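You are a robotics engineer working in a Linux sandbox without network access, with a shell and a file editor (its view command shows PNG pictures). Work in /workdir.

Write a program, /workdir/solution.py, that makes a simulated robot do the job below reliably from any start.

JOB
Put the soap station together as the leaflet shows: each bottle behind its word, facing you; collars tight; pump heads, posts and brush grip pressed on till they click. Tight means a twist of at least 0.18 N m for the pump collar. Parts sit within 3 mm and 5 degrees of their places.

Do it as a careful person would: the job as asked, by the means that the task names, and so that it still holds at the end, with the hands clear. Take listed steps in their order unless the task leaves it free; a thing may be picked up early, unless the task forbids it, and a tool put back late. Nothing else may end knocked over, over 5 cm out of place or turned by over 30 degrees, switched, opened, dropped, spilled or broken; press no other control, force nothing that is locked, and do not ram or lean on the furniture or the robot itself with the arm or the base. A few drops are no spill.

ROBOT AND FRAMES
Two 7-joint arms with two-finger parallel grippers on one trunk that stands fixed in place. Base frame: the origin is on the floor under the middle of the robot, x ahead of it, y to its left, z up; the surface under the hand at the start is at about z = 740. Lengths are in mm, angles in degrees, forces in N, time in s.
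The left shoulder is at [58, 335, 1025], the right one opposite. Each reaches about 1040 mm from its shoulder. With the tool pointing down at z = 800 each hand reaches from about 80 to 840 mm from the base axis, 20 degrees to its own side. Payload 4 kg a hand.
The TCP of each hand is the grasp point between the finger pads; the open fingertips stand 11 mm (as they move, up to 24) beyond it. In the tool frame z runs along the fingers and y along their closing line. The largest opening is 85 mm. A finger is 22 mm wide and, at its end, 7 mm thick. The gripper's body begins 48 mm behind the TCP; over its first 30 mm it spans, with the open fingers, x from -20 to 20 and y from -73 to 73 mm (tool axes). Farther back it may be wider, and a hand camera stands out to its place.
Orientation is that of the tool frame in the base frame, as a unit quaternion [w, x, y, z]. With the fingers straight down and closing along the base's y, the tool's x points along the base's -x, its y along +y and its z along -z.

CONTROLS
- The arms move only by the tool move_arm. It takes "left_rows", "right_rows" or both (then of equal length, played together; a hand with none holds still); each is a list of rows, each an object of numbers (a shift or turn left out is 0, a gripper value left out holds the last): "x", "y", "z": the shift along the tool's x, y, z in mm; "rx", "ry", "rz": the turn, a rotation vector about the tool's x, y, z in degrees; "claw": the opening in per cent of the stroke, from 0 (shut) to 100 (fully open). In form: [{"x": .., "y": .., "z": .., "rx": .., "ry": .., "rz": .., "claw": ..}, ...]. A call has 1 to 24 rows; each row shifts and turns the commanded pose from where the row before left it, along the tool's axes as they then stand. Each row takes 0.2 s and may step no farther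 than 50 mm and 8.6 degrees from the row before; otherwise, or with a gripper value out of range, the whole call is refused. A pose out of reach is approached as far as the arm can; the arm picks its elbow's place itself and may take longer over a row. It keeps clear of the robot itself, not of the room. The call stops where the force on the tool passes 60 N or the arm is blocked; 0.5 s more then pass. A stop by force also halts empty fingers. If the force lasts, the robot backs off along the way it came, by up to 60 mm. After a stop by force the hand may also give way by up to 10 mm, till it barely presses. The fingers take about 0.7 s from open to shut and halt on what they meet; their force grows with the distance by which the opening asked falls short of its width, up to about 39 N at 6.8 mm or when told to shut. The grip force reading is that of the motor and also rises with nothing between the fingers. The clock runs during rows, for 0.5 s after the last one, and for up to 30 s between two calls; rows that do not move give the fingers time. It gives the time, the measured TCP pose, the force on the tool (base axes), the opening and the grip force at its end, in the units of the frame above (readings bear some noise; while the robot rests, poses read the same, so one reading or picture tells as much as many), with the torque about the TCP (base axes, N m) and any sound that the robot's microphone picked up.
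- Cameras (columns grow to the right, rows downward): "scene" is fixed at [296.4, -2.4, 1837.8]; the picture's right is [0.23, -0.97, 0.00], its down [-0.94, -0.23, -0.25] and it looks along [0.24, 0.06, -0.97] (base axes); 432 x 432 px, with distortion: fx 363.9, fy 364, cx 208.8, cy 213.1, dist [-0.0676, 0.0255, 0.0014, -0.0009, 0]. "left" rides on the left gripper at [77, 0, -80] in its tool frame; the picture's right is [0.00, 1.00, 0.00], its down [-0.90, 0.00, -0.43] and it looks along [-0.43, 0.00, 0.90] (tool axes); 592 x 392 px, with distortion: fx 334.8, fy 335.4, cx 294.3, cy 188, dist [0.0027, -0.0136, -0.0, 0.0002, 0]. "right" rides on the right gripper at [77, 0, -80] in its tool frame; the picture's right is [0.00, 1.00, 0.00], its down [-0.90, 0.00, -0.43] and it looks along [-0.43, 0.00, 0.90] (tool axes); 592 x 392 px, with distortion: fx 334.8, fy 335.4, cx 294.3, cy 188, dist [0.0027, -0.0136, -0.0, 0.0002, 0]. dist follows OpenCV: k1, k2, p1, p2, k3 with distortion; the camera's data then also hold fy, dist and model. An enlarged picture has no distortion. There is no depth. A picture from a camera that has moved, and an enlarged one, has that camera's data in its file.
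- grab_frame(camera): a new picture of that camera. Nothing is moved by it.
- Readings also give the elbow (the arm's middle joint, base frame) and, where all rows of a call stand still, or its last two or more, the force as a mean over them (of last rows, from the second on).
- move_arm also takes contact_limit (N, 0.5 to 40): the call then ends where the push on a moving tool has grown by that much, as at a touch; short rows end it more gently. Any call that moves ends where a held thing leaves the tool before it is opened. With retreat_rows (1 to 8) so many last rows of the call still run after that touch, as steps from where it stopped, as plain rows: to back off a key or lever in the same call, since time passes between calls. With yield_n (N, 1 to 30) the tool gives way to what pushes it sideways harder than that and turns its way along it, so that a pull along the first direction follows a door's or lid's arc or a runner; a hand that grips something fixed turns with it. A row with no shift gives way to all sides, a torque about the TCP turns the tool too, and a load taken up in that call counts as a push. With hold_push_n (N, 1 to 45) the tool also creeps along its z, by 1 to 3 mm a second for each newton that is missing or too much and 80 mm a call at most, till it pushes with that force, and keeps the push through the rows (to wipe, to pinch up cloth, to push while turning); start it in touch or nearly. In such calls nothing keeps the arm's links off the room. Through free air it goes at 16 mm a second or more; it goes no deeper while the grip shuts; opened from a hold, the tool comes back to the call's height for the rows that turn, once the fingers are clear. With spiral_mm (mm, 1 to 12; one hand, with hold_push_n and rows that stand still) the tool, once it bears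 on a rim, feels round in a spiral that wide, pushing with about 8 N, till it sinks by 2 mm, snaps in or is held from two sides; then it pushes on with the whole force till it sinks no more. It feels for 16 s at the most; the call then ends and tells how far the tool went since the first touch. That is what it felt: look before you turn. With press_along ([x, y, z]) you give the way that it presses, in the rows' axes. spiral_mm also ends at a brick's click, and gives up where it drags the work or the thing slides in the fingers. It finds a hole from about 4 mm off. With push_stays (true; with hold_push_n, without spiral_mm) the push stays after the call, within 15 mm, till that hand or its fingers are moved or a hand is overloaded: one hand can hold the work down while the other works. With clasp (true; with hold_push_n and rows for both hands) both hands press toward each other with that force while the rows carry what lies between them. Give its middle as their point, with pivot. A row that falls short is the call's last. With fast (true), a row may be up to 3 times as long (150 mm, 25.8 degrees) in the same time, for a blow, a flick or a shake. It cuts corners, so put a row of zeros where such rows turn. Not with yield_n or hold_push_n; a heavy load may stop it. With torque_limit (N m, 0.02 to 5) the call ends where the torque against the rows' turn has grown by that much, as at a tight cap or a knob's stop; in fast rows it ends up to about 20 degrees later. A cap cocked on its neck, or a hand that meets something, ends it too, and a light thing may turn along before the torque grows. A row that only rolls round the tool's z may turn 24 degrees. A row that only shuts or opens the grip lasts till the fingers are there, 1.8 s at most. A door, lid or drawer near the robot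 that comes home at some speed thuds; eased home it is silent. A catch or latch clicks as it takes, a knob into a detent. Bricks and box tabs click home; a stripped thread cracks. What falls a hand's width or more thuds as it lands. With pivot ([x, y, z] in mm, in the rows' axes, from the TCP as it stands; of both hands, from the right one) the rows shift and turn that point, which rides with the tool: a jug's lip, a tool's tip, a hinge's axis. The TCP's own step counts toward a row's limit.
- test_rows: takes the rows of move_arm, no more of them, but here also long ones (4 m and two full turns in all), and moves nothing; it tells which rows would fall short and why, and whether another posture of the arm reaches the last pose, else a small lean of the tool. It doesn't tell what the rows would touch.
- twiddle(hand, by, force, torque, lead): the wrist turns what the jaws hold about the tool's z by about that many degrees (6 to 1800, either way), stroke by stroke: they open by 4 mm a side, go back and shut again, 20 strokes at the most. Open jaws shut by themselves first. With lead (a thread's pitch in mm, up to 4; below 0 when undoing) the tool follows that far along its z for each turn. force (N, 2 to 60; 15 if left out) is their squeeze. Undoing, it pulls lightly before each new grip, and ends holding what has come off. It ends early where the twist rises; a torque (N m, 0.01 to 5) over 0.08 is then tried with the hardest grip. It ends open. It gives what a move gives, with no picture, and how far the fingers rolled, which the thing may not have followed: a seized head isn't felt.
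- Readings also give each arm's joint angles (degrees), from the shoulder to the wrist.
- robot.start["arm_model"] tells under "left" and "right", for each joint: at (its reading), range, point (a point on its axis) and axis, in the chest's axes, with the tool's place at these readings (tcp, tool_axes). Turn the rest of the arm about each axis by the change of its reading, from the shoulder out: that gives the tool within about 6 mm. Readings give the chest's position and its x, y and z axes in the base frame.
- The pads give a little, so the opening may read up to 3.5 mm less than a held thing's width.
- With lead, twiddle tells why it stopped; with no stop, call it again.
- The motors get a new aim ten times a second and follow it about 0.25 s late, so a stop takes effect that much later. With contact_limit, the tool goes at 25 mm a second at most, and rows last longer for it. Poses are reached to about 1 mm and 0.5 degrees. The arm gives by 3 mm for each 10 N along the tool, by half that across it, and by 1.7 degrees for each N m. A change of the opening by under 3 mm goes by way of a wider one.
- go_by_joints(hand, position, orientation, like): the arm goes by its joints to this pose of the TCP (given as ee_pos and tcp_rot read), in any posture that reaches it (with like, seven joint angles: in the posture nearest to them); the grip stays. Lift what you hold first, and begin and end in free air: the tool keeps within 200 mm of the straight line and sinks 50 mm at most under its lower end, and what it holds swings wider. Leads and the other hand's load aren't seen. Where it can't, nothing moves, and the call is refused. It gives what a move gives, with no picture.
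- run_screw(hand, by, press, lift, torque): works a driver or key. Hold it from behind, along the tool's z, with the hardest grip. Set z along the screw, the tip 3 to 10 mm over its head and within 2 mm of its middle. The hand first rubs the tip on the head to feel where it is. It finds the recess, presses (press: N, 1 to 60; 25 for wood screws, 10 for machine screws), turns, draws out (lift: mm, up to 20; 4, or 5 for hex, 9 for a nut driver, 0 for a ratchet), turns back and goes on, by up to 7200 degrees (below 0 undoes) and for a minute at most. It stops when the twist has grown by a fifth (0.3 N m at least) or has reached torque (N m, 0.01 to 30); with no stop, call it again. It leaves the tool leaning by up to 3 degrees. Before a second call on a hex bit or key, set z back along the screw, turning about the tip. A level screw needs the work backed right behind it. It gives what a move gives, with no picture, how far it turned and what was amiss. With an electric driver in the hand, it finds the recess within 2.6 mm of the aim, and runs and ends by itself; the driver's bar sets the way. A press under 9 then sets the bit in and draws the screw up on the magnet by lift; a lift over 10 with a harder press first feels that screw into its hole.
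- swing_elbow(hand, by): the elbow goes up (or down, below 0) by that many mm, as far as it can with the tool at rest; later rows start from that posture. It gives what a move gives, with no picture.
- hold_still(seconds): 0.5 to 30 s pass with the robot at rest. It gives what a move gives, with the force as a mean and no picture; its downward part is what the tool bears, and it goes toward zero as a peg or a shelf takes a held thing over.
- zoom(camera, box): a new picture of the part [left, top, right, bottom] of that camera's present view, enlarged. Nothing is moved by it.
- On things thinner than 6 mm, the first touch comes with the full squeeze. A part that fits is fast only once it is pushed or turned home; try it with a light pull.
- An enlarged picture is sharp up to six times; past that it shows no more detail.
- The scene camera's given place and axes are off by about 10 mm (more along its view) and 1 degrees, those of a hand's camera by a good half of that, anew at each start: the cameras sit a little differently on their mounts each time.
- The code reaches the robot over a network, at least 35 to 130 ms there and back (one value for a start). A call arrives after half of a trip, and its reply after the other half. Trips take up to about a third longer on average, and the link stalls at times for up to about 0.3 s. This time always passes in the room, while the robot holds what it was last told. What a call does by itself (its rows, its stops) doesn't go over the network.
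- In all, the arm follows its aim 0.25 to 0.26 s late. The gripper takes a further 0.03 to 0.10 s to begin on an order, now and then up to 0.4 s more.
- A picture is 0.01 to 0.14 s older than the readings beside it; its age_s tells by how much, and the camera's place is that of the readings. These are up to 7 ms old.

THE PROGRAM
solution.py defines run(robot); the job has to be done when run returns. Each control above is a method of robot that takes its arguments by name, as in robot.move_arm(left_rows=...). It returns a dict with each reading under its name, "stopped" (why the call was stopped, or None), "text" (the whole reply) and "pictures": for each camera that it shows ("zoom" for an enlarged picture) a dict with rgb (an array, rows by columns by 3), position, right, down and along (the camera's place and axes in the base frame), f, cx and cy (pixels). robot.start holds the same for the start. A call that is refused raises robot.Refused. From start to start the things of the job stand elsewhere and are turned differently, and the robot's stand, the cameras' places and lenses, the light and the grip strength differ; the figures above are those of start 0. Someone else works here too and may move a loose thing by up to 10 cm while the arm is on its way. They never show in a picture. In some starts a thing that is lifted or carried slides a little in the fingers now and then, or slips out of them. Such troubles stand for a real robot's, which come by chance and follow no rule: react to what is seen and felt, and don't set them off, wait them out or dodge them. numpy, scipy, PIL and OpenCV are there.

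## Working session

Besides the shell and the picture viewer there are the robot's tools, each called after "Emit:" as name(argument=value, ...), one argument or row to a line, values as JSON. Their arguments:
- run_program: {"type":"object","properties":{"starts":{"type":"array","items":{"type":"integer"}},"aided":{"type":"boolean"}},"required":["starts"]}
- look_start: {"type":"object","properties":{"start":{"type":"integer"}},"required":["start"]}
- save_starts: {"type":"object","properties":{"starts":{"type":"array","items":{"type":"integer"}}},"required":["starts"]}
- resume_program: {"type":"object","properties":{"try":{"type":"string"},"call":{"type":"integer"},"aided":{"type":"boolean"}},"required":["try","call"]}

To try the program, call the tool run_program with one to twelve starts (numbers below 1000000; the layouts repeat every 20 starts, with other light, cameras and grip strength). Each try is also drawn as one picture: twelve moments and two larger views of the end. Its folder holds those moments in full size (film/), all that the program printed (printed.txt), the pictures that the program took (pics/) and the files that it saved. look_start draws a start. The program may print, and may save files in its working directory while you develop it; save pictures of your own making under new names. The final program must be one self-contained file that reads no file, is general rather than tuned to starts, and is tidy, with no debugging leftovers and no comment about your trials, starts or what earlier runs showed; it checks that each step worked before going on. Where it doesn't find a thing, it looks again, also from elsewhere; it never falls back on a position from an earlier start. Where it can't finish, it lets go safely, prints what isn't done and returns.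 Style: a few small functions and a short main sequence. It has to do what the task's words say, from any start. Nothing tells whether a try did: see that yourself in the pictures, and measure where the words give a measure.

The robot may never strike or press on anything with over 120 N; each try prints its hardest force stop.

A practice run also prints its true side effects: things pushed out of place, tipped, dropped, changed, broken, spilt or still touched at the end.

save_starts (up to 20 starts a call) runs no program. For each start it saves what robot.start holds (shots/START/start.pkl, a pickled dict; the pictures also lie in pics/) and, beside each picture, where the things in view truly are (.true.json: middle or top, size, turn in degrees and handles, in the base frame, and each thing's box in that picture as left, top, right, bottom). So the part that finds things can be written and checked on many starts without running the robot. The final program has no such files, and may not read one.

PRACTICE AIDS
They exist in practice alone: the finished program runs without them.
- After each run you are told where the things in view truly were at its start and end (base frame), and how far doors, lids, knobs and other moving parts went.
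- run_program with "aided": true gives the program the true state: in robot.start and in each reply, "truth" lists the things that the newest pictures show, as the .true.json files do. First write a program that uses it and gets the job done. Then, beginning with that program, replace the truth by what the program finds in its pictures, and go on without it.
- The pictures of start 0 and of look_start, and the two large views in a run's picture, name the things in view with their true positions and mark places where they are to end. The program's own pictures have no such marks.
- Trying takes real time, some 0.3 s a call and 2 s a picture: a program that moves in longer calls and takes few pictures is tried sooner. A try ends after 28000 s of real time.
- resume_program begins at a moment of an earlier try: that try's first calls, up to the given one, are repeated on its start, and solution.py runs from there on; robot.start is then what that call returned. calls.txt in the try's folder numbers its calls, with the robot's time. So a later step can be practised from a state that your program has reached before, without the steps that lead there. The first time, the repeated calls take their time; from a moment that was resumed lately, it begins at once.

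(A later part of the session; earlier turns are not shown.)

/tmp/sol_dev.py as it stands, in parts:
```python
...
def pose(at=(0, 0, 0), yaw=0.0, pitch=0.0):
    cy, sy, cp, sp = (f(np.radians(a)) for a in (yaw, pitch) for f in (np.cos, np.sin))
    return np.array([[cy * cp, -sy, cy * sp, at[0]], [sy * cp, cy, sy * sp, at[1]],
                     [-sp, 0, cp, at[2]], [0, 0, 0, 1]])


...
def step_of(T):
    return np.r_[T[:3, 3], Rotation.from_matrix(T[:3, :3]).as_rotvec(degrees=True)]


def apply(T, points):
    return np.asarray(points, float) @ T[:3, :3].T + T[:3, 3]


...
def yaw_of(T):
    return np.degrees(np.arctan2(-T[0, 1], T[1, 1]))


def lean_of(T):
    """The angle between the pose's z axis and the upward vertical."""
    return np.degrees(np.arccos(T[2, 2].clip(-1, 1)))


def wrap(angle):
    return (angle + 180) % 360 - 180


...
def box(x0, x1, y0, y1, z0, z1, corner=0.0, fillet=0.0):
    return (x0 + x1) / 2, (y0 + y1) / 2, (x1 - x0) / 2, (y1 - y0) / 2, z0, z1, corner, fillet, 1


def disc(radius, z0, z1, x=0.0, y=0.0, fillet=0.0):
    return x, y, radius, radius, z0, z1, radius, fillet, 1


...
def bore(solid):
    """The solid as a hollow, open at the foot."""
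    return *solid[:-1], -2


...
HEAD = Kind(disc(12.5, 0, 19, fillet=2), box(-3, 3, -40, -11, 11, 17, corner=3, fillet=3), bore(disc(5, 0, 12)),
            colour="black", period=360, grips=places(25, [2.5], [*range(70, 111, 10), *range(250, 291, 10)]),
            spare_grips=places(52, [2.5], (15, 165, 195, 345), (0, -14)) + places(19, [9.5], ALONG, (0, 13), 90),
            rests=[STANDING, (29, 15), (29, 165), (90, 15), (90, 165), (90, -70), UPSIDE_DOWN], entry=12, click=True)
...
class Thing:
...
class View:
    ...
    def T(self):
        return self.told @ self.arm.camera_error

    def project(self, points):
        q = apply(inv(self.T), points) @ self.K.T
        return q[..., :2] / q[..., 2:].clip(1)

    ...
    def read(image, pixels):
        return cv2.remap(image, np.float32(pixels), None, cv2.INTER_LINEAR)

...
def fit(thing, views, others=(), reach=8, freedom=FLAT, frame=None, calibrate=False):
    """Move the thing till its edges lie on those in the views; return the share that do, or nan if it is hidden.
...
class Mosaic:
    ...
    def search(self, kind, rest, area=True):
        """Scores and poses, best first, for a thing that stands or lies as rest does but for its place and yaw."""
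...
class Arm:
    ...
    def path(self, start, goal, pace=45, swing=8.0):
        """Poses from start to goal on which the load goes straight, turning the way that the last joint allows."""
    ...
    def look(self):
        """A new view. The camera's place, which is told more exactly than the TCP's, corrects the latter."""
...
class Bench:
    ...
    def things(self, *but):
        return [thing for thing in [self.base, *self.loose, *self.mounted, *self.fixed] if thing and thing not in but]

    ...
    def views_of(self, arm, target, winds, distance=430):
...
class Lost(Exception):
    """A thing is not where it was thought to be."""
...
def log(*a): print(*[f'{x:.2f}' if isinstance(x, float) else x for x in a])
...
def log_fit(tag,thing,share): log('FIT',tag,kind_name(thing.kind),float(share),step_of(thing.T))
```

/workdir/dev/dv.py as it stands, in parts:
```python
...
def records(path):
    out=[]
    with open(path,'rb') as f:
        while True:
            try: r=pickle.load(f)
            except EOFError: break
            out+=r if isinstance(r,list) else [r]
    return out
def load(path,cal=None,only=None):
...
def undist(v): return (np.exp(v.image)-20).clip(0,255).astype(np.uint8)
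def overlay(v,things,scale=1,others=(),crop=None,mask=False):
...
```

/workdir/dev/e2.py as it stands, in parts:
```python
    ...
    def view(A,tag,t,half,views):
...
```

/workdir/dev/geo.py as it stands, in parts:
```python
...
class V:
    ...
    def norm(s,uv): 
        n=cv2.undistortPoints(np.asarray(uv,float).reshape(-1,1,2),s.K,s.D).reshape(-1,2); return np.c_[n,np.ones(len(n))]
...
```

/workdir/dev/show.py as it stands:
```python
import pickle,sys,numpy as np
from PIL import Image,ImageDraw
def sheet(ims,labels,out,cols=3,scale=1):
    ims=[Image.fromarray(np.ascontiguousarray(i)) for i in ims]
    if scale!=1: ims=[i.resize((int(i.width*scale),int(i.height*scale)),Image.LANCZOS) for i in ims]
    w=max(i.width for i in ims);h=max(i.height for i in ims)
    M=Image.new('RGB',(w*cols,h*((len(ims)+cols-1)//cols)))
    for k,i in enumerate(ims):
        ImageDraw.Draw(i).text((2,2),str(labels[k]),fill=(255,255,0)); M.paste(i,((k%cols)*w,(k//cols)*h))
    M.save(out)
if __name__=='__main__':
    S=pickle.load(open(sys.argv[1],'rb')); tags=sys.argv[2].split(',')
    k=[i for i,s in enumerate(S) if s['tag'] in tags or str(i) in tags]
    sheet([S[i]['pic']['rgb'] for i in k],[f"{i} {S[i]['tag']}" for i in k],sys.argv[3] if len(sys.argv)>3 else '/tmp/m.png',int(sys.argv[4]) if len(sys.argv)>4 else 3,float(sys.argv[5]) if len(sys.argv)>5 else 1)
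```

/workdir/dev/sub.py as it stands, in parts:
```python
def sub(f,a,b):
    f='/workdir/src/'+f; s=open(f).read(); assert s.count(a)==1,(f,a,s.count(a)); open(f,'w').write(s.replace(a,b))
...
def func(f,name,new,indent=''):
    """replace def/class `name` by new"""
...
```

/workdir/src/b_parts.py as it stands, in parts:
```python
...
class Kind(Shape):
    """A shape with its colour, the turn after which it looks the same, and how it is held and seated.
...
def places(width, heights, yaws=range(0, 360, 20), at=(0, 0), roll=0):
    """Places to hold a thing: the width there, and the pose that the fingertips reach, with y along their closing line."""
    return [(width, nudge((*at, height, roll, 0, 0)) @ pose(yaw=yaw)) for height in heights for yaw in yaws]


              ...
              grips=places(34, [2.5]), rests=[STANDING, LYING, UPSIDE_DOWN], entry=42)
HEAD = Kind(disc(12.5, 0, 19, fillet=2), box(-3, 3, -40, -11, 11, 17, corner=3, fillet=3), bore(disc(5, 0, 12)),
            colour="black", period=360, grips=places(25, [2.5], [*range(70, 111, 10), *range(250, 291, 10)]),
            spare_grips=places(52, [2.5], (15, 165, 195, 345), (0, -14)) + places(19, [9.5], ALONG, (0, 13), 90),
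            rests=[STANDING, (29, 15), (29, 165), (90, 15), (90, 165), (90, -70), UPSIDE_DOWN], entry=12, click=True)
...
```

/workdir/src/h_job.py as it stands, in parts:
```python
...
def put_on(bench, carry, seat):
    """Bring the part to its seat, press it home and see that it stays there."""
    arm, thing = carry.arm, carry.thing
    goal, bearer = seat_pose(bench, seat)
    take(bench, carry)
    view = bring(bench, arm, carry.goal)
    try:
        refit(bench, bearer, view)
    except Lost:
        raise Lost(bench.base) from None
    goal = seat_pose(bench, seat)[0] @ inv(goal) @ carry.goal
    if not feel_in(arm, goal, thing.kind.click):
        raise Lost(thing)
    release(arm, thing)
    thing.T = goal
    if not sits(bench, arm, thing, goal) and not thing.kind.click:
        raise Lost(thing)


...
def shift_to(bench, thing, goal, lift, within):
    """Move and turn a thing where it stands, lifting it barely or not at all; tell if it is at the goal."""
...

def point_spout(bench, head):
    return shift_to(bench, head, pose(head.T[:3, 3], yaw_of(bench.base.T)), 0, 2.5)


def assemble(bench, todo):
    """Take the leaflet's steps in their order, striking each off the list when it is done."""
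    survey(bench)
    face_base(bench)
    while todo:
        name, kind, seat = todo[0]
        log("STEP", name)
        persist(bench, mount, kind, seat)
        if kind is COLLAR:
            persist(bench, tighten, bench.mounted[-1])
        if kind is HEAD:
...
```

```bash
cd /workdir && for s in 181 187 190 192 195 197; do echo == $s; cat runs/025_start$s/printed.txt | head -3; K='LOST|SLID|cpu|stopped|left the|touch [3-9]' python dev/lg.py 025_start$s | cut -c1-170 | head -12; done; grep -n 'STEP' runs/025_start181/log.txt | tail -6
```

```text
== 181
203 LOST BRUSH
480 l [427.5 160.3 812.2] F [-0.3 1. 0.4] w 0.00 ['the held thing left the tool; the commanded pose is now the measured one']
480 LOST COLLAR
614 r [535.9 -103.7 873.2] F [-0.3 0.1 0.2] w 50.50 ['fingers rolled: 710.0', 'strokes: 6', 'stopped: the twist at the wrist rose to the torque asked for']
659 touch 3 [0.9 -0.5 8. ]
664 touch 4 [-0.3 0.8 1.1]
736 r [538.5 -37.1 875. ] F [0.6 -0.1 -0.5] w 50.40 ['fingers rolled: 714.0', 'strokes: 6', 'stopped: the twist at the wrist rose to the torque asked for']
757 r [431.4 -39.7 853.3] F [0.4 -0.7 0.9] w 0.00 ['the held thing left the tool; the commanded pose is now the measured one']
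757 LOST HEAD
993 cpu 153.58
== 187
515 r [595.9 -117.3 874.4] F [-0.1 0. 0. ] w 50.10 ['fingers rolled: 730.0', 'strokes: 6', 'stopped: the twist at the wrist rose to the torque asked for']
621 r [598.2 -52.3 872.5] F [-0.1 -0.4 0.4] w 50.20 ['fingers rolled: 736.0', 'strokes: 6', 'stopped: the twist at the wrist rose to the torque asked for']
812 cpu 108.03
== 190
128 LOST GRATE
308 SLID
476 touch 3 [-0.8 1.5 9.8]
479 touch 4 [1.6 -0.6 8.6]
482 touch 5 [0.7 1.9 9.9]
485 touch 6 [-0.5 0.2 9.9]
489 touch 7 [1.4 0.8 8. ]
493 touch 8 [0.2 -1.7 1. ]
564 r [526.6 -105.6 873.5] F [-0.7 -0.5 0.2] w 50.90 ['fingers rolled: 712.0', 'strokes: 6', 'stopped: the twist at the wrist rose to the torque asked for']
685 l [520.4 -39. 875. ] F [0.7 0.2 0.2] w 50.40 ['fingers rolled: 719.0', 'strokes: 7', 'stopped: the twist at the wrist rose to the torque asked for']
861 cpu 121.61
== 192
454 touch 3 [-0.1 -0.7 6.1]
457 touch 4 [-0.4 -0.8 0.5]
529 r [525.7 -155.8 873.6] F [0.6 1.5 -1.2] w 50.00 ['fingers rolled: 720.0', 'strokes: 6', 'stopped: the twist at the wrist rose to the torque asked for']
576 touch 3 [0.6 -0.2 1. ]
658 r [531. -90.9 873.5] F [-0.1 -0.3 0. ] w 50.00 ['fingers rolled: 716.0', 'strokes: 6', 'stopped: the twist at the wrist rose to the torque asked for']
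825 cpu 107.12
== 195
529 l [449.3 -118.6 873.8] F [-0.8 -1. -0.5] w 50.10 ['fingers rolled: 734.0', 'strokes: 7', 'stopped: the twist at the wrist rose to the torque asked for']
629 l [447.3 -52.8 874.7] F [0.5 0.4 -0.3] w 49.90 ['fingers rolled: 718.0', 'strokes: 6', 'stopped: the twist at the wrist rose to the torque asked for']
800 cpu 110.84
== 197
128 r [427.6 -278. 831. ] F [0.6 -0.3 -0.2] w 0.10 ['the held thing left the tool; the commanded pose is now the measured one']
128 LOST GRATE
186 touch 3 [-0.7 1.2 6.4]
189 touch 4 [1.3 -1.2 6.3]
193 touch 5 [1.3 1.2 6.4]
196 touch 6 [-1.3 -0.4 6.6]
200 touch 7 [0.2 -0.7 6.4]
203 touch 8 [1.6 -0.8 6.5]
207 touch 9 [0.4 -1.5 6.3]
604 r [653.1 -51.4 876.7] F [0.3 -0.4 0.1] w 50.70 ['fingers rolled: 752.0', 'strokes: 7', 'stopped: the twist at the wrist rose to the torque asked for']
726 l [647.6 14.1 874.9] F [-0.2 0.5 0.1] w 50.60 ['fingers rolled: 723.0', 'strokes: 7', 'stopped: the twist at the wrist rose to the torque asked for']
919 cpu 114.22
632: 616 STEP HANDS collar
717: 737 STEP DISHES pump head
868: 849 STEP HANDS pump head
911: 881 STEP left post
949: 917 STEP right post
992: 951 STEP cloth rail
```

```bash
cd /workdir && V=1 python dev/lg.py 025_start181 757 885 | grep -vE 'again|picture|move \[|test ' | cut -c1-175 | head -90
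```

```text
757 r [431.4 -39.7 853.3] F [0.4 -0.7 0.9] w 0.00 j [36 34 -3 98 2 48 -9] ['the held thing left the tool; the commanded pose is now the measured one']
757 LOST HEAD
758 r [429.4 -37.7 965.8] F [-0.1 -0.2 -0.5] w 85.40 j [36 26 -3 88 1 66 -9]
763 r [394.2 -37.4 969.4] F [0.7 0.9 -0.6] w 85.40 j [14 28 -40 92 19 67 120]
767 r [446.1 -7.5 970.5] F [0.6 -0.1 0.1] w 85.40 j [34 30 -9 80 5 70 20]
771 r [452. -66.2 969.5] F [0. 0.6 -0.4] w 85.40 j [45 26 17 88 -8 67 -78]
771 PLAN HEAD right 0.15 tilts 0 0 winds 167.77 188.20 to [538.6 -104.6 910. ] 0.00
792 r [385.7 18.7 951.8] F [0.6 0.3 0.4] w 41.10 j [40 28 -11 88 6 64 8]
793 r [385.4 18.2 792.1] F [1.1 0.3 -0.2] w 41.10 j [42 41 -7 99 8 40 6]
793 FIT refit HEAD 0.70 [374. 7.9 749.5] yaw -50.8 tilt 0.0 | off [-0. 0.9 0.5] true yaw -51.00 tilt 0
794 r [385.7 17.9 785.9] F [-0.6 -0.3 -0.2] w 41.10 j [42 42 -7 99 8 39 6]
796 r [384.4 17.9 787.2] F [0. 0. 0.5] w 41.10 j [42 42 -7 100 8 39 6]
797 r [384.5 17.9 787.2] F [0. 0.7 -0.8] w 41.10 j [42 42 -7 100 8 39 6]
798 r [384.8 16.9 787.2] F [0.1 0.3 0.2] w 41.10 j [42 42 -7 100 8 39 6]
799 r [385.2 18.1 765.5] F [0.7 0.7 -0.2] w 41.10 j [42 44 -7 100 8 37 5]
800 r [385.4 18.2 765.8] F [-0.1 -0.8 1. ] w 24.60 j [42 44 -7 100 8 37 5]
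802 r [385. 17.7 784.5] F [0.3 -0.3 0.4] w 24.60 j [42 42 -8 99 8 39 6]
805 r [539.9 -105. 946.8] F [0.1 0. -0.5] w 24.60 j [26 34 2 77 -1 68 -7]
805 FIT hand HEAD 0.89 [524.5 -105.1 931.2] yaw -91.9 tilt 0.5 | off [0.5 0.9 1.2] true yaw -92.00 tilt 0
805 held 0.84 0.89
805 FIT refit TEAL 0.77 [536. -103.2 807. ] yaw -91.3 tilt 0.0 | off [0. 1.8 0. ] true yaw -92.00 tilt 0
807 r [536.9 -103.7 944.8] F [0.6 -0.3 -0.2] w 24.60 j [26 34 2 78 -1 68 -7]
808 r [537. -102.6 943.9] F [-1.3 0.4 0. ] w 24.60 j [26 34 2 78 -1 68 -7]
812 r [536.8 -103.1 917.3] F [0.4 0.1 0. ] w 24.60 j [26 36 1 80 -1 64 -7] ["TOUCH's line, as far along as the tool got"]
812 touch 0 [-0.1 -0.2 7.5]
814 r [537.7 -102.6 910.9] F [0.1 0.1 0. ] w 24.60 j [26 36 1 81 -1 62 -7] ['heard: snap', "TOUCH's line, as far along as the tool got"]
814 touch 1 [1. 0.4 1.1]
815 r [537.9 -102.7 910.9] F [-0.4 1.2 0.6] w 35.20 j [26 36 1 81 -1 63 -6]
816 r [537.1 -102.9 937.2] F [-0.6 -0.2 0.1] w 35.20 j [26 35 1 79 -1 67 -7]
816 FIT seated HEAD 0.81 [522.2 -99.6 893.7] yaw -107.0 tilt 0.4 | off [0.2 4.4 -0.3] true yaw -91.00 tilt 1
816 off its seat [0.7 0.2 0.2 -0. 0.4 -14.4] [73.4 65.7 73.4 81.2 56.2]
816 PLAN HEAD right 0.23 tilts 0 0 winds 222.88 208.46 to [536. -103.2 910. ] 0.00
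820 r [537.7 -103.1 949.7] F [-0.8 -0.3 -0.3] w 41.00 j [26 34 1 77 -1 69 -7]
822 r [535.6 -103.5 949.1] F [1.2 0.3 0.3] w 41.00 j [31 34 10 78 -6 69 -38]
823 r [535.6 -103.6 936.8] F [0.1 0.7 0.2] w 41.00 j [31 34 9 79 -6 67 -38]
823 FIT refit HEAD 0.46 [521.2 -100.2 893.5] yaw -104.3 tilt 0.0 | off [-0.8 3.8 -0.5] true yaw -91.00 tilt 1
825 r [535.4 -104.6 930.6] F [-0.5 -0.3 -0.3] w 41.00 j [30 35 9 80 -5 66 -36]
826 r [535.4 -104.4 930.8] F [-1.2 -0.3 -0.5] w 41.00 j [30 35 9 80 -5 66 -36]
827 r [535.1 -103.7 910.8] F [0.1 -0.4 0.4] w 41.00 j [30 36 8 82 -6 63 -35]
828 r [535.2 -103.6 910.8] F [0.2 0.6 -0.7] w 23.80 j [30 36 8 82 -6 63 -35]
830 r [535.7 -102.7 911. ] F [0.2 -0.4 0. ] w 23.80 j [30 36 8 82 -6 63 -35]
831 r [535.5 -102.6 911.4] F [-0.3 0.4 0.3] w 23.80 j [28 36 5 81 -4 63 -25]
832 r [535.5 -102.6 911.4] F [0.5 -0.5 -0.5] w 23.80 j [28 36 6 81 -4 63 -25]
833 r [535.5 -102.6 911.4] F [-0.9 0.4 0.5] w 35.00 j [28 36 6 81 -4 63 -25]
834 r [535.2 -102.7 937.1] F [0.3 -0.1 -0.4] w 35.00 j [29 34 6 79 -3 67 -25]
834 FIT refit HEAD 0.49 [521.1 -102.1 893.5] yaw -98.3 tilt 0.0 | off [-0.9 4.9 -0.5] true yaw -80.00 tilt 1
834 PLAN HEAD right 0.18 tilts 0 0 winds 214.11 208.38 to [535.5 -104.2 910. ] 0.00
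837 r [535.5 -102.9 948.5] F [0. 0.6 0.1] w 40.90 j [28 34 6 78 -3 68 -25]
838 r [535.5 -104. 948.4] F [0.3 -0.2 -1.2] w 40.90 j [29 34 7 78 -4 68 -30]
840 r [535.7 -105.2 937.3] F [0. -0.2 -0.2] w 40.90 j [29 34 7 79 -4 67 -30]
840 FIT refit HEAD 0.65 [520.8 -102.7 893.5] yaw -95.9 tilt 0.0 | off [-1.2 4.3 -0.5] true yaw -80.00 tilt 1
841 r [535.3 -104.3 931.5] F [0.8 0.4 -0.4] w 40.90 j [29 35 6 80 -4 66 -28]
843 r [534.3 -104.5 910.1] F [-0.1 -1.1 0. ] w 40.90 j [29 36 6 82 -4 63 -28]
844 r [534.4 -104.4 910.3] F [0.6 0.2 0.6] w 24.10 j [29 36 6 82 -4 63 -28]
845 r [534.6 -104.3 910.3] F [0.2 -0.8 -0.1] w 24.10 j [29 36 6 82 -4 63 -28]
846 r [534.4 -104. 910.2] F [0.1 0.5 2.5] w 24.10 j [28 36 5 82 -4 62 -25]
847 r [534.4 -103.9 910.2] F [-0.4 -0.2 2.9] w 24.10 j [28 36 5 82 -4 62 -25]
848 r [534.3 -103.7 909. ] F [0.2 0.3 0. ] w 34.60 j [28 36 5 82 -4 62 -25]
849 r [534.9 -104.3 936.5] F [-0.7 0.3 1.1] w 34.60 j [28 34 5 80 -3 66 -25]
849 FIT refit HEAD 0.47 [520.9 -103.2 893.5] yaw -95.0 tilt 0.0 | off [-1.1 4.8 -0.5] true yaw -77.00 tilt 1
849 STEP HANDS pump head
849 PLAN HEAD right 0.55 tilts 0 0 winds 207.82 54.16 to [540. -38.8 910. ] 0.00
852 r [534.7 -104.6 949.4] F [0.2 -0.6 -0.4] w 41.10 j [28 34 5 78 -3 68 -25]
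855 r [428.2 88.2 942.5] F [-0.3 -0.2 -0.2] w 41.10 j [48 38 -2 72 1 70 -28]
857 r [430.5 89.1 791.5] F [0.1 -0.7 -0.3] w 41.10 j [48 49 -2 81 2 50 -29]
857 FIT refit HEAD 0.55 [439.1 98. 749.5] yaw 132.4 tilt 0.0 | off [0.1 1. 0.5] true yaw 133.00 tilt 0
858 r [428.7 87.8 786.6] F [-0.5 0. 0.9] w 41.10 j [47 49 -2 82 2 49 -28]
860 r [429.5 88.2 765.6] F [-0.1 0.2 -0.3] w 41.10 j [47 51 -2 82 2 47 -27]
862 r [429.2 88.3 765.8] F [0.6 0.2 3.1] w 24.60 j [47 51 -2 82 2 47 -27]
864 r [427.6 88.7 783.9] F [1. 0.6 0. ] w 24.60 j [47 50 -2 81 2 49 -27]
868 r [539. -37.9 946.6] F [0. -0.1 -0.1] w 24.60 j [12 45 -40 68 28 76 108]
868 FIT hand HEAD 0.72 [525.9 -37.1 931.1] yaw -92.6 tilt 0.5 | off [-0.1 1.9 1.1] true yaw -92.00 tilt 0
868 held 0.66 0.72
868 FIT refit WHITE 0.96 [539.4 -37.3 807. ] yaw -91.2 tilt 0.0 | off [0.4 1.7 0. ] true yaw -91.00 tilt 0
870 r [538.2 -36.2 944.2] F [-0.2 -0.9 -1.6] w 24.60 j [12 44 -40 69 28 76 107]
870 r [538.3 -36.2 943.8] F [-0.1 0.2 -0.1] w 24.60 j [12 44 -40 69 28 76 107]
872 r [539.3 -37.3 945. ] F [0.2 0.9 -0.2] w 24.60 j [12 44 -40 69 28 76 108]
876 r [538.7 -37.1 916.7] F [-0.8 -0.1 -0.1] w 24.60 j [12 46 -39 72 29 72 106] ["TOUCH's line, as far along as the tool got"]
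876 touch 0 [0.2 -0.1 6.9]
878 r [539.4 -36.7 910.3] F [-0.2 -0.6 -0.6] w 24.60 j [12 46 -39 73 29 70 106] ['heard: snap', "TOUCH's line, as far along as the tool got"]
878 touch 1 [0.9 0.4 0.5]
879 r [539.4 -36.6 910.2] F [-0.4 0. 0.1] w 35.00 j [12 46 -39 72 29 72 106]
881 r [539.5 -37.4 937.6] F [-0.5 -0.5 -0.3] w 35.00 j [12 45 -40 69 28 75 107]
881 FIT seated HEAD 0.77 [525.6 -36.7 893.9] yaw -92.4 tilt 0.3 | off [0.6 1.3 -0.1] true yaw -92.00 tilt 0
881 off its seat [-0. 0.7 0.4 -0.2 -0.2 0.2] [76.7 58.3 60. 56. 64. ]
881 STEP left post
881 PLAN POST right 0.84 tilts 15 15 winds 143.29 173.54 to [610.7 144.7 875.1] 0.00
```

```bash
cd /workdir && cat dev/lastv.py dev/dv.py | head -90; grep -nE 'picture|FIT (seated|refit) HEAD' runs/025_start181/log.txt | awk '$2>=805 && $2<=882' | cut -c1-120
```

```text
# crops of the last views round a truth thing: lastv.py run:KIND[:t] ...
import sys; sys.path.insert(0,'/workdir/dev')
from dv import *
ims=[];lab=[]
for a in sys.argv[1:]:
    run,kn,*t=a.split(':'); path=glob.glob(f'/workdir/runs/*{run}')[-1]+'/snaps.pk'; k=getattr(sol_dev,kn)
    P=[r for r in records(path) if 'pic' in r]; n=len([r for r in P if not t or r['t']<=float(t[0])])
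    V,_=load(path,'run',set(range(n-4,n))); got=0
    for v in [v for v in V if v]:
        tr=[x for x in v.truth if NAMES.get(x['name']) is k and x['tilt']>8]
        if not tr or got>0: continue
        c=v.project(np.array([tr[0]['centre']],float))[0].astype(int).clip(0,(591,391)); im=cv2.copyMakeBorder(undist(v),80,80,80,80,0)
        ims.append(cv2.resize(im[c[1]:c[1]+160,c[0]:c[0]+160],None,fx=2,fy=2,interpolation=cv2.INTER_CUBIC)); lab.append(f"{a} tilt {tr[0]['tilt']}"); got+=1
sheet(ims,lab,'/tmp/m.png',6)
import sys,pickle,time,glob
sys.path.insert(0,'/workdir/dev')
src=''.join(open(f).read() for f in sorted(glob.glob('/workdir/src/[a-y]_*.py')))
src+='''
def log(*a): print(*[f'{x:.2f}' if isinstance(x, float) else x for x in a])
def kind_name(k): return next(n for n, v in globals().items() if v is k and n.isupper())
def log_reply(*a): pass
def log_picture(*a): pass
def log_fit(tag,thing,share): log('FIT',tag,kind_name(thing.kind),float(share),step_of(thing.T))
'''
open('/tmp/sol_dev.py','w').write(src); sys.path.insert(0,'/tmp')
import sol_dev
from sol_dev import *
from show import sheet
np.set_printoptions(precision=2,suppress=True,linewidth=180)
class FA:
    def __init__(s,side='left'): s.camera_error=np.eye(4); s.opening=85; s.T=np.eye(4); s.side=side; s.mounts=[np.eye(4)]
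def records(path):
    out=[]
    with open(path,'rb') as f:
        while True:
            try: r=pickle.load(f)
            except EOFError: break
            out+=r if isinstance(r,list) else [r]
    return out
def load(path,cal=None,only=None):
    S=[s for s in records(path) if 'pic' in s]; arms={k:FA(k) for k in('left','right')}
    for k in arms:
        if cal=='run':
            c=[s['cal'] for s in S if s['side']==k]
            if c and abs(c[-1]-np.eye(4)).max()>0: arms[k].camera_error=c[-1]
            else:
                l=[l for l in open(path.replace('snaps.pk','log.txt')) if 'calibrate '+k in l]
                if l: arms[k].camera_error=nudge(np.array(l[-1].split('[')[2].split(']')[0].split(),float))
        elif cal: arms[k].camera_error=nudge(np.array(cal[k]))
    V=[]
    for i,s in enumerate(S):
        if only is not None and i not in only: V.append(None); continue
        a=arms[s['side']]; a.T=s['T']; a.opening=s['w']; v=View(s['pic'],a); v.rgb=s['pic']['rgb']; v.tag=s['tag']; v.side=s['side']; v.truth=s.get('truth'); v.tool=s['T']; v.t=s.get('t'); V.append(v)
    return V,arms
NAMES={'soap station base':BASE,'sponge grate':GRATE,'sponge divider':DIVIDER,'brush head':BRUSH,'brush grip':GRIP,'white soap bottle':WHITE,'teal soap bottle':TEAL,'pump insert':INSERT,'pump collar':COLLAR,'pump head':HEAD,'rail post':POST,'cloth rail':RAIL}
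KN={v:k for k,v in NAMES.items()}
def true_things(truth):
    out=[]
    for t in truth:
        if t['name'] in NAMES:
            k=NAMES[t['name']]; T=pose((*t['centre'][:2],t['centre'][2]-t['size'][2]/2),t['yaw'])
            if k is HEAD: T=T@pose((0,14.6,0))
            th=Thing(k,T); th.name=t['name']
            if not any(o.kind is k and norm(o.T[:3,3]-T[:3,3])<6 for o in out): out.append(th)
    return out
def undist(v): return (np.exp(v.image)-20).clip(0,255).astype(np.uint8)
def overlay(v,things,scale=1,others=(),crop=None,mask=False):
    im=undist(v)
    if mask: im=(im*(.6+.4*v.free[...,None])+(1-v.free[...,None])*np.array([0,0,60])).clip(0,255).astype(np.uint8)
    im=cv2.resize(im,None,fx=scale,fy=scale,interpolation=cv2.INTER_CUBIC)
    for t in things:
        P,_=visible_edges(t,v,[o for o in list(things)+list(others) if o is not t])
        for p in (v.project(apply(t.T,P))+.5)*scale-.5: cv2.circle(im,(int(p[0]*16),int(p[1]*16)),12,(255,0,0),-1,cv2.LINE_AA,4)
    if crop:
        t=things[0]; c=(v.project(apply(t.T,[0,0,getattr(t.kind,'height',0)*.7]))*scale).astype(int).clip(0,np.array(im.shape[1::-1])-1); im=cv2.copyMakeBorder(im,crop,crop,crop,crop,0); im=im[c[1]+crop//2:c[1]+crop//2*3,c[0]+crop//2:c[0]+crop//2*3]
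    return im
792: 805 picture 83
809: 816 picture 84
810: 816 FIT seated HEAD 0.81 [522.2 -99.6 893.7] yaw -107.0 tilt 0.4 | off [ 0.2  4.4 -0.3] true yaw -91.00 tilt 1
820: 823 picture 85
821: 823 FIT refit HEAD 0.46 [ 521.2 -100.2  893.5] yaw -104.3 tilt 0.0 | off [-0.8  3.8 -0.5] true yaw -91.00 tilt 1
829: 828 picture 86
839: 834 picture 87
840: 834 FIT refit HEAD 0.49 [ 521.1 -102.1  893.5] yaw -98.3 tilt 0.0 | off [-0.9  4.9 -0.5] true yaw -80.00 tilt 1
849: 840 picture 88
850: 840 FIT refit HEAD 0.65 [ 520.8 -102.7  893.5] yaw -95.9 tilt 0.0 | off [-1.2  4.3 -0.5] true yaw -80.00 tilt 1
856: 844 picture 89
866: 849 picture 90
867: 849 FIT refit HEAD 0.47 [ 520.9 -103.2  893.5] yaw -95.0 tilt 0.0 | off [-1.1  4.8 -0.5] true yaw -77.00 tilt 1
877: 857 picture 91
878: 857 FIT refit HEAD 0.55 [439.1  98.  749.5] yaw 132.4 tilt 0.0 | off [0.1 1.  0.5] true yaw 133.00 tilt 0
884: 862 picture 92
889: 868 picture 93
908: 881 picture 94
909: 881 FIT seated HEAD 0.77 [525.6 -36.7 893.9] yaw -92.4 tilt 0.3 | off [ 0.6  1.3 -0.1] true yaw -92.00 tilt 0
```

```bash
cd /workdir && cat > /tmp/v.py <<'E'
import sys; sys.path.insert(0,'/workdir/dev')
from dv import *
p='/workdir/runs/025_start181/snaps.pk'
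V,_=load(p,'run',{83,84,87,90,94})
F=[r for r in records(p) if 'fit' in r]
ims=[];lab=[]
for n in (83,84,87,90,94):
    f=[r for r in F if r['n']==n and r['kind']=='HEAD'][0]
    t=Thing(HEAD,f['T']); v=V[n]
    c=v.project(apply(t.T,[[0,-10,12]]))[0].astype(int)
    im=overlay(v,[t],2); raw=cv2.resize((np.sqrt(undist(v)/255)*255).astype(np.uint8),None,fx=2,fy=2,interpolation=cv2.INTER_CUBIC)
    im=cv2.copyMakeBorder(im,200,200,200,200,0);raw=cv2.copyMakeBorder(raw,200,200,200,200,0)
    s=(slice(2*c[1]+20,2*c[1]+380),slice(2*c[0]+20,2*c[0]+380))
    ims+=[raw[s]]; lab+=[f'{n}']
    ims+=[im[s]]; lab+=[f'{n}']
sheet(ims,lab,'/tmp/m.png',4)
E
python /tmp/v.py
```

```text
(no output)
```

View /tmp/m.png

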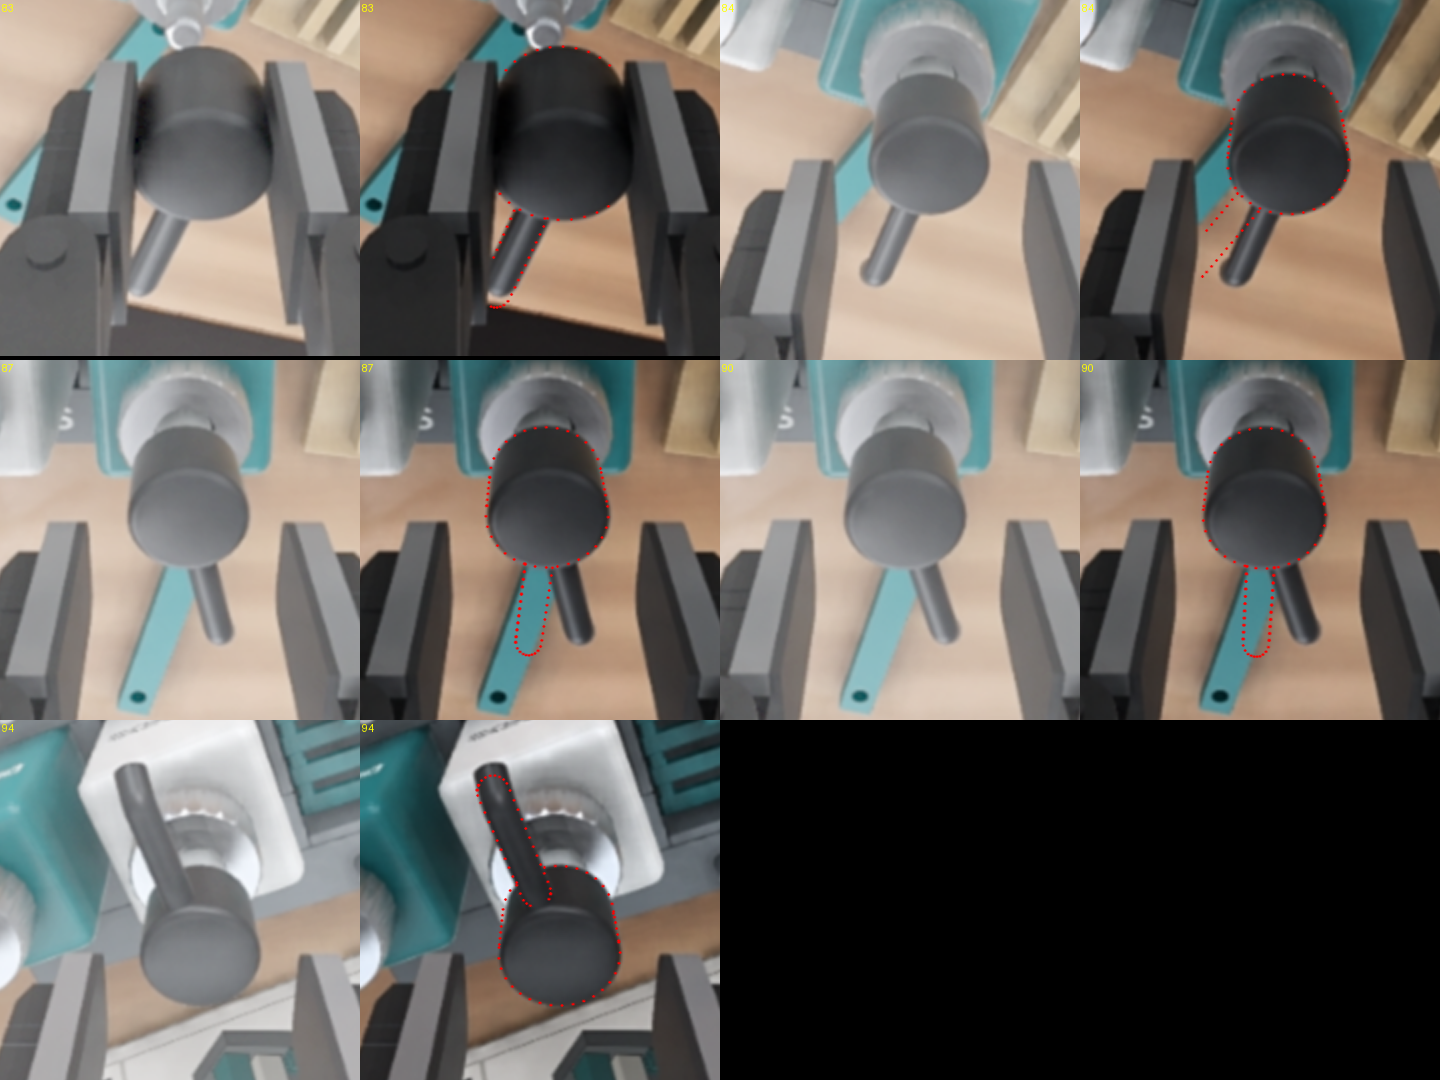

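```bash
cd /workdir && cat > /tmp/v.py <<'E'
import sys; sys.path.insert(0,'/workdir/dev')
from dv import *
p='/workdir/runs/024_start160/snaps.pk'
F=[r for r in records(p) if 'fit' in r and r['kind']=='HEAD' and r['fit']=='refit' and lean_of(r['T'])>60]
V,_=load(p,'run',{f['n'] for f in F})
ims=[];lab=[]
for f in F:
    n=f['n']; t=Thing(HEAD,f['T']); v=V[n]
    c=v.project(apply(t.T,[[0,-14,12]]))[0].astype(int)
    im=overlay(v,[t],3); raw=cv2.resize((np.sqrt(undist(v)/255)*255).astype(np.uint8),None,fx=3,fy=3,interpolation=cv2.INTER_CUBIC)
    im=cv2.copyMakeBorder(im,250,250,250,250,0);raw=cv2.copyMakeBorder(raw,250,250,250,250,0)
    s=(slice(3*c[1]+30,3*c[1]+470),slice(3*c[0]+0,3*c[0]+500))
    ims+=[raw[s],im[s]]; lab+=[f'{n}']*2
    print([x for x in v.truth if x['name']=='pump head'][0])
sheet(ims,lab,'/tmp/m.png',2)
E
python /tmp/v.py
```

```text
{'name': 'pump head', 'centre': [461.0, -53.0, 749.0], 'size': [25.0, 54.0, 19.0], 'yaw': -121.0, 'tilt': 89, 'foot_top_z': [731.0, 767.0]}
{'name': 'pump head', 'centre': [477.0, 20.0, 749.0], 'size': [25.0, 54.0, 19.0], 'yaw': -8.0, 'tilt': 89, 'foot_top_z': [731.0, 767.0]}
```

View /tmp/m.png

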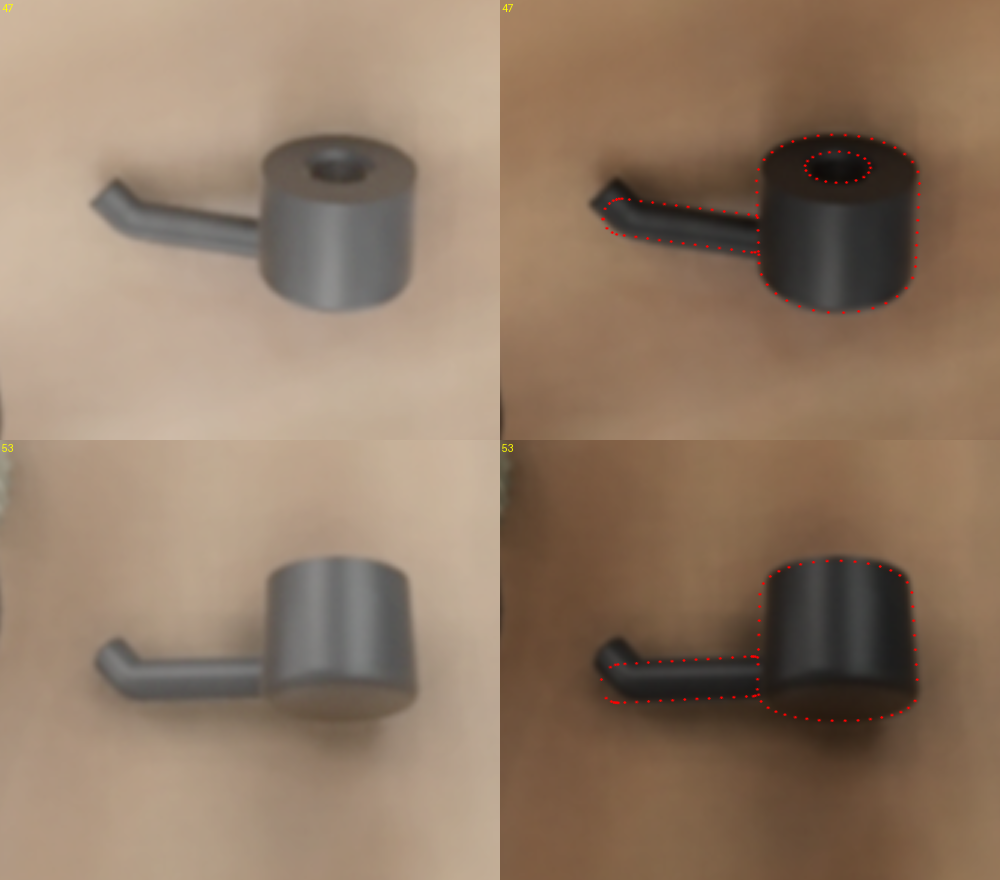

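```bash
cd /workdir && python - <<'E'
import sys; sys.path.insert(0,'dev')
from sub import *
sub('b_parts.py','''HEAD = Kind(disc(12.5, 0, 19, fillet=2), box(-3, 3, -40, -11, 11, 17, corner=3, fillet=3), bore(disc(5, 0, 12)),
''','''HEAD = Kind(disc(12.5, 0, 19, fillet=2), bore(disc(5, 0, 12)),
            box(-3, 3, -37.5, -11, 11, 17, corner=3, fillet=3), disc(3, 7, 13, y=-38.5, fillet=3),
''')
sub('b_parts.py','places(52, [2.5], (15, 165, 195, 345), (0, -14))','places(53, [2.5], (15, 165, 195, 345), (0, -14.5))')
open('src/d_find.py','a').write('''

def spout_marks(head, view, turns):
    """For each turn of the pump head: how clearly a dark bar between lighter flanks shows where its spout would be."""
    strips = [[(x, y, 14) for y in range(-35, -16, 2)] for x in (-5.5, -4, -2, 0, 2, 4, 5.5)]
    pixels = view.project(np.concatenate([apply(head.T @ pose(yaw=turn), strips) for turn in turns], axis=1))
    light, free = view.read(view.image, pixels)[..., 1], view.read(view.free, pixels)[2:5].min(0)
    contrast = np.minimum(light[:2].mean(0), light[5:].mean(0)) - light[2:5].mean(0)
    return (free * contrast.clip(0)).reshape(len(turns), -1).mean(1)
''')
E
cat > dev/t14.py <<'E'
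import sys; sys.path.insert(0,'/workdir/dev')
from dv import *
turns=np.arange(-40,40.1,.5)
for p in sorted(glob.glob('/workdir/runs/02[0235]*/snaps.pk')+glob.glob('/workdir/runs/01[67]*/snaps.pk')):
    R=records(p); F=[r for r in R if r.get('kind')=='HEAD' and r['fit'] in('refit','seated') and r['T'][2,3]>870]
    if not F: continue
    V,_=load(p,'run',{f['n'] for f in F}); out=[]
    for f in F:
        v=V[f['n']]; tr=[x for x in v.truth or [] if x['name']=='pump head' and norm(f['T'][:2,3]-x['centre'][:2])<25]
        if not tr: continue
        h=Thing(HEAD,pose((*f['T'][:2,3],884),tr[0]['yaw'])); m=spout_marks(h,v,turns); k=m.argmax()
        out.append(f"{turns[k]:.1f}({m[k]:.2f},{m[abs(turns-turns[k])>9].max():.2f})e{wrap(yaw_of(f['T'])-tr[0]['yaw']):.0f}")
    print(p.split('/')[3][:3],p.split('start')[1][:3],*out,flush=True)
E
python dev/t14.py
```

```text
016 62/ -0.5(0.59,0.00)e0 -0.5(0.55,0.02)e0
016 65/ 1.0(0.67,0.01)e0 -0.5(0.47,0.05)e-0
016 66/ 0.0(0.78,0.00)e0 0.0(0.56,0.01)e-0
016 67/ 0.5(0.59,0.00)e0 0.0(0.62,0.01)e-0
016 70/ 0.0(0.55,0.00)e-0 -0.5(0.59,0.00)e-1
016 73/ 0.5(0.54,0.00)e1 -0.5(0.53,0.00)e-0
017 83/ 0.0(0.67,0.01)e-1 0.5(0.64,0.01)e0
017 84/ -0.5(0.69,0.00)e-1 0.5(0.75,0.01)e0
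017 89/ 0.0(0.59,0.01)e-1 -0.5(0.40,0.06)e-0
017 90/ -1.0(0.72,0.00)e-0 0.5(0.78,0.01)e-0
017 92/ 1.0(0.76,0.01)e0 -0.5(0.67,0.00)e-0
017 93/ 0.5(0.54,0.05)e0 0.5(0.69,0.00)e0 0.0(0.64,0.00)e0 -0.5(0.61,0.00)e-1
017 95/ 1.5(0.38,0.06)e1 0.0(0.54,0.00)e-0
017 96/ -0.5(0.37,0.03)e-1 0.5(0.67,0.01)e-0
017 97/ 0.0(0.66,0.00)e-0 0.5(0.71,0.01)e0
020 114 1.5(0.33,0.03)e1 0.5(0.60,0.01)e-0
020 119 0.0(0.69,0.00)e-0 0.5(0.73,0.00)e0
022 123 0.5(0.67,0.01)e-1 0.0(0.66,0.00)e0
022 125 1.0(0.63,0.01)e1 0.0(0.58,0.06)e-0
022 126 1.0(0.61,0.02)e1 0.0(0.50,0.01)e-1
022 128 0.0(0.70,0.00)e0 0.0(0.68,0.00)e-0
022 129 0.0(0.50,0.01)e-1 0.0(0.62,0.00)e0
022 131 1.0(0.34,0.05)e1 0.0(0.24,0.09)e-0
023 140 1.5(0.62,0.11)e1
023 145 1.5(0.72,0.01)e0 0.5(0.65,0.01)e0
023 150 0.0(0.72,0.00)e0
025 181 -0.5(0.52,0.01)e-16 0.0(0.51,0.05)e-13 0.5(0.62,0.22)e-18 0.5(0.55,0.14)e-16 0.5(0.62,0.22)e-18 0.0(0.51,0.07)e-0
025 187 1.0(0.65,0.00)e0 0.0(0.58,0.00)e-0
025 190 -0.5(0.56,0.00)e0 -1.0(0.58,0.00)e-1
025 192 1.0(0.65,0.00)e1 0.0(0.54,0.00)e0
025 195 1.0(0.41,0.05)e0 0.0(0.55,0.06)e-0
025 197 0.0(0.71,0.00)e0 0.5(0.71,0.00)e0
```

```bash
cd /workdir && python - <<'E'
import sys; sys.path.insert(0,'dev')
from sub import *
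func('h_job.py','sits','''
def sits(bench, arm, thing):
    """Tell if the thing shows where it was put, from where the hand is or else from two more sides."""
    views = [arm.look()]
    for winds in ((), (80, 230)):
        views += bench.views_of(arm, thing.T[:3, 3], winds, 280)
        seen = Thing(thing.kind, thing.T)
        share = fit(seen, views, bench.things(thing), 8, (2, 2, 2, 2, 2, 3))
        off = step_of(inv(thing.T) @ seen.T)
        log_fit("seated", seen, share)
        log("   off its seat", off)
        if share > 0.4 and norm(off[:3]) < 4 and norm(off[3:5]) < 5:
            return True
    return False
''')
sub('h_job.py','''    if not sits(bench, arm, thing, goal) and not thing.kind.click:
''','''    if not (thing.kind.click or sits(bench, arm, thing)):
''')
func('h_job.py','point_spout','''
def point_spout(bench, head):
    """Turn the pump head till its spout points to the front; tell if it does."""
    arm, turns = bench.active, np.arange(-60, 60.1, 0.5)
    front = Thing(HEAD, pose(head.T[:3, 3], yaw_of(bench.base.T)))
    marks = spout_marks(front, arm.look(), turns)
    if marks.max() < 0.25 or abs(turns[marks.argmax()]) > 2:
        marks += sum(spout_marks(front, view, turns) for view in bench.views_of(arm, head.T[:3, 3], (80, 230), 280))
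    log("spout", float(turns[marks.argmax()]), float(marks.max()))
    if marks.max() < 0.25:
        raise Lost(head)
    head.T = front.T @ pose(yaw=turns[marks.argmax()])
    return shift_to(bench, head, front.T, 0, 2.5)
''')
E
./build.sh; python dev/lint.py; V=1 python dev/lg.py 025_start197 150 250 | grep -vE 'again|picture|move \[|test |^[0-9]+ [lr] ' | cut -c1-175 | head -40
```

```text
1471 solution.py
155 FIT refit GRATE 0.71 [476.6 -371.5 754. ] yaw 68.9 tilt 0.0 | off [0.6 -0.5 0. ] true yaw -111.00 tilt 0
168 FIT hand GRATE 0.46 [644. 81.9 810.9] yaw 94.7 tilt 0.4 | off [1. -0.1 7.9] true yaw -85.00 tilt 0
168 held 0.64 0.46
168 slide [0.7 0.2 2.9 -0.2 -2.3 -0. ] 0.17 0.08
168 FIT refit BASE 0.72 [658.2 66.8 764. ] yaw -85.7 tilt 0.0 | off [0.2 -1.2 0. ] true yaw -86.00 tilt 0
177 touch 0 [0.3 -0.1 6.4]
179 touch 1 [0.8 0.2 6.4]
182 touch 2 [-0.7 -0.9 6.6]
186 touch 3 [-0.7 1.2 6.4]
189 touch 4 [1.3 -1.2 6.3]
193 touch 5 [1.3 1.2 6.4]
196 touch 6 [-1.3 -0.4 6.6]
200 touch 7 [0.2 -0.7 6.4]
203 touch 8 [1.6 -0.8 6.5]
207 touch 9 [0.4 -1.5 6.3]
211 touch 10 [0.7 1.5 6.2]
214 touch 11 [-1.3 1.4 6.5]
217 touch 12 [1.7 -0.6 6.3]
221 touch 13 [-0.3 -1.8 6.5]
224 touch 14 [-2.5 -0.1 6.6]
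228 touch 15 [1.3 0.6 6.8]
232 FIT seated GRATE 0.74 [643.6 80.2 766.2] yaw 94.4 tilt 0.9 | off [0.6 -0.8 0.2] true yaw -86.00 tilt 0
232 off its seat [-1.7 0.7 0.2 0.9 -0.1 0.1] [73.7]
232 STEP sponge divider
232 PLAN DIVIDER right 1.56 tilts 30 30 winds 200.90 214.47 to [631.7 125. 808.8] 0.00
238 FIT refit DIVIDER 0.65 [648.2 -150.7 783. ] yaw 86.6 tilt 0.0 | off [0.2 -0.7 0. ] true yaw -93.00 tilt 0
250 FIT hand DIVIDER 0.76 [639.3 124. 828.9] yaw 94.3 tilt 0.5 | off [0.3 -1. -0.1] true yaw -86.00 tilt 0
250 held 0.91 0.76
250 slide [-1. -0.2 3.7 0.4 0.3 0.3] 0.16 -0.03
250 FIT refit BASE 0.75 [658. 66.8 764. ] yaw -85.7 tilt 0.0 | off [0. -1.2 0. ] true yaw -86.00 tilt 0
```

```bash
cd /workdir && cat > dev/t15.py <<'E'
# things that were moved by someone: LOST right after a failed refit
import glob,re
for p in sorted(glob.glob('/workdir/runs/01[4-7]*/log.txt')+glob.glob('/workdir/runs/02[025-9]*/log.txt')+glob.glob('/workdir/runs/03*/log.txt')):
    L=[l for l in open(p) if re.search('FIT (refit|survey|again)|LOST',l)]
    for i,l in enumerate(L):
        if 'LOST' in l and 'FIT refit' in L[i-1] and L[i-1].split()[0]==l.split()[0]:
            k=l.split()[-1]; s=[x for x in L[:i] if f'survey {k} ' in x]; a=[x for x in L[i:i+20] if ' again ' in x and f' {k} ' in x]
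            a=max(a,key=lambda x:float(re.search(k+r' (\S+)',x)[1].replace('nan','0'))) if a else ''
            f=lambda x:re.search(r'\[.*?\] yaw \S+',x)[0] if x else None
            print(p.split('/')[3],l.split()[0],k,f(L[i-1]),'->',f(a))
E
python dev/t15.py | cut -c1-150
```

```text
016_start64 283 GRIP [ 343.5 -344.8  756. ] yaw -2.7 -> [ 339.3 -345.3  756. ] yaw -1.2
017_start83 164 GRIP [387.3 176.6 756. ] yaw -1.6 -> [445.9 120.1 756. ] yaw -3.2
017_start90 623 HEAD [287.8  85.1 749.5] yaw -57.2 -> [352.3   4.3 749.5] yaw -41.8
017_start92 714 RAIL [418.2 -58.3 746. ] yaw 100.2 -> [364.9  -5.9 746. ] yaw 99.9
020_start114 136 GRATE [ 512.5 -350.   754. ] yaw 103.1 -> [ 477.6 -411.9  754. ] yaw 102.6
022_start123 241 GRATE [ 391.9 -362.6  754. ] yaw 156.1 -> [ 474.5 -311.5  753.5] yaw 156.4
022_start129 1075 RAIL [ 300.2 -286.7  746. ] yaw 104.5 -> [ 344.7 -360.1  746. ] yaw 105.4
022_start131 536 COLLAR [358.  521.4 749. ] yaw -0.0 -> [298.8 525.9 749. ] yaw -0.9
025_start181 203 BRUSH [320.9   6.2 761.8] yaw 0.0 -> [389.5 -52.3 763. ] yaw 2.7
025_start190 128 GRATE [ 382.8 -445.2  754. ] yaw 71.3 -> [ 306.1 -379.7  754. ] yaw 70.3
```

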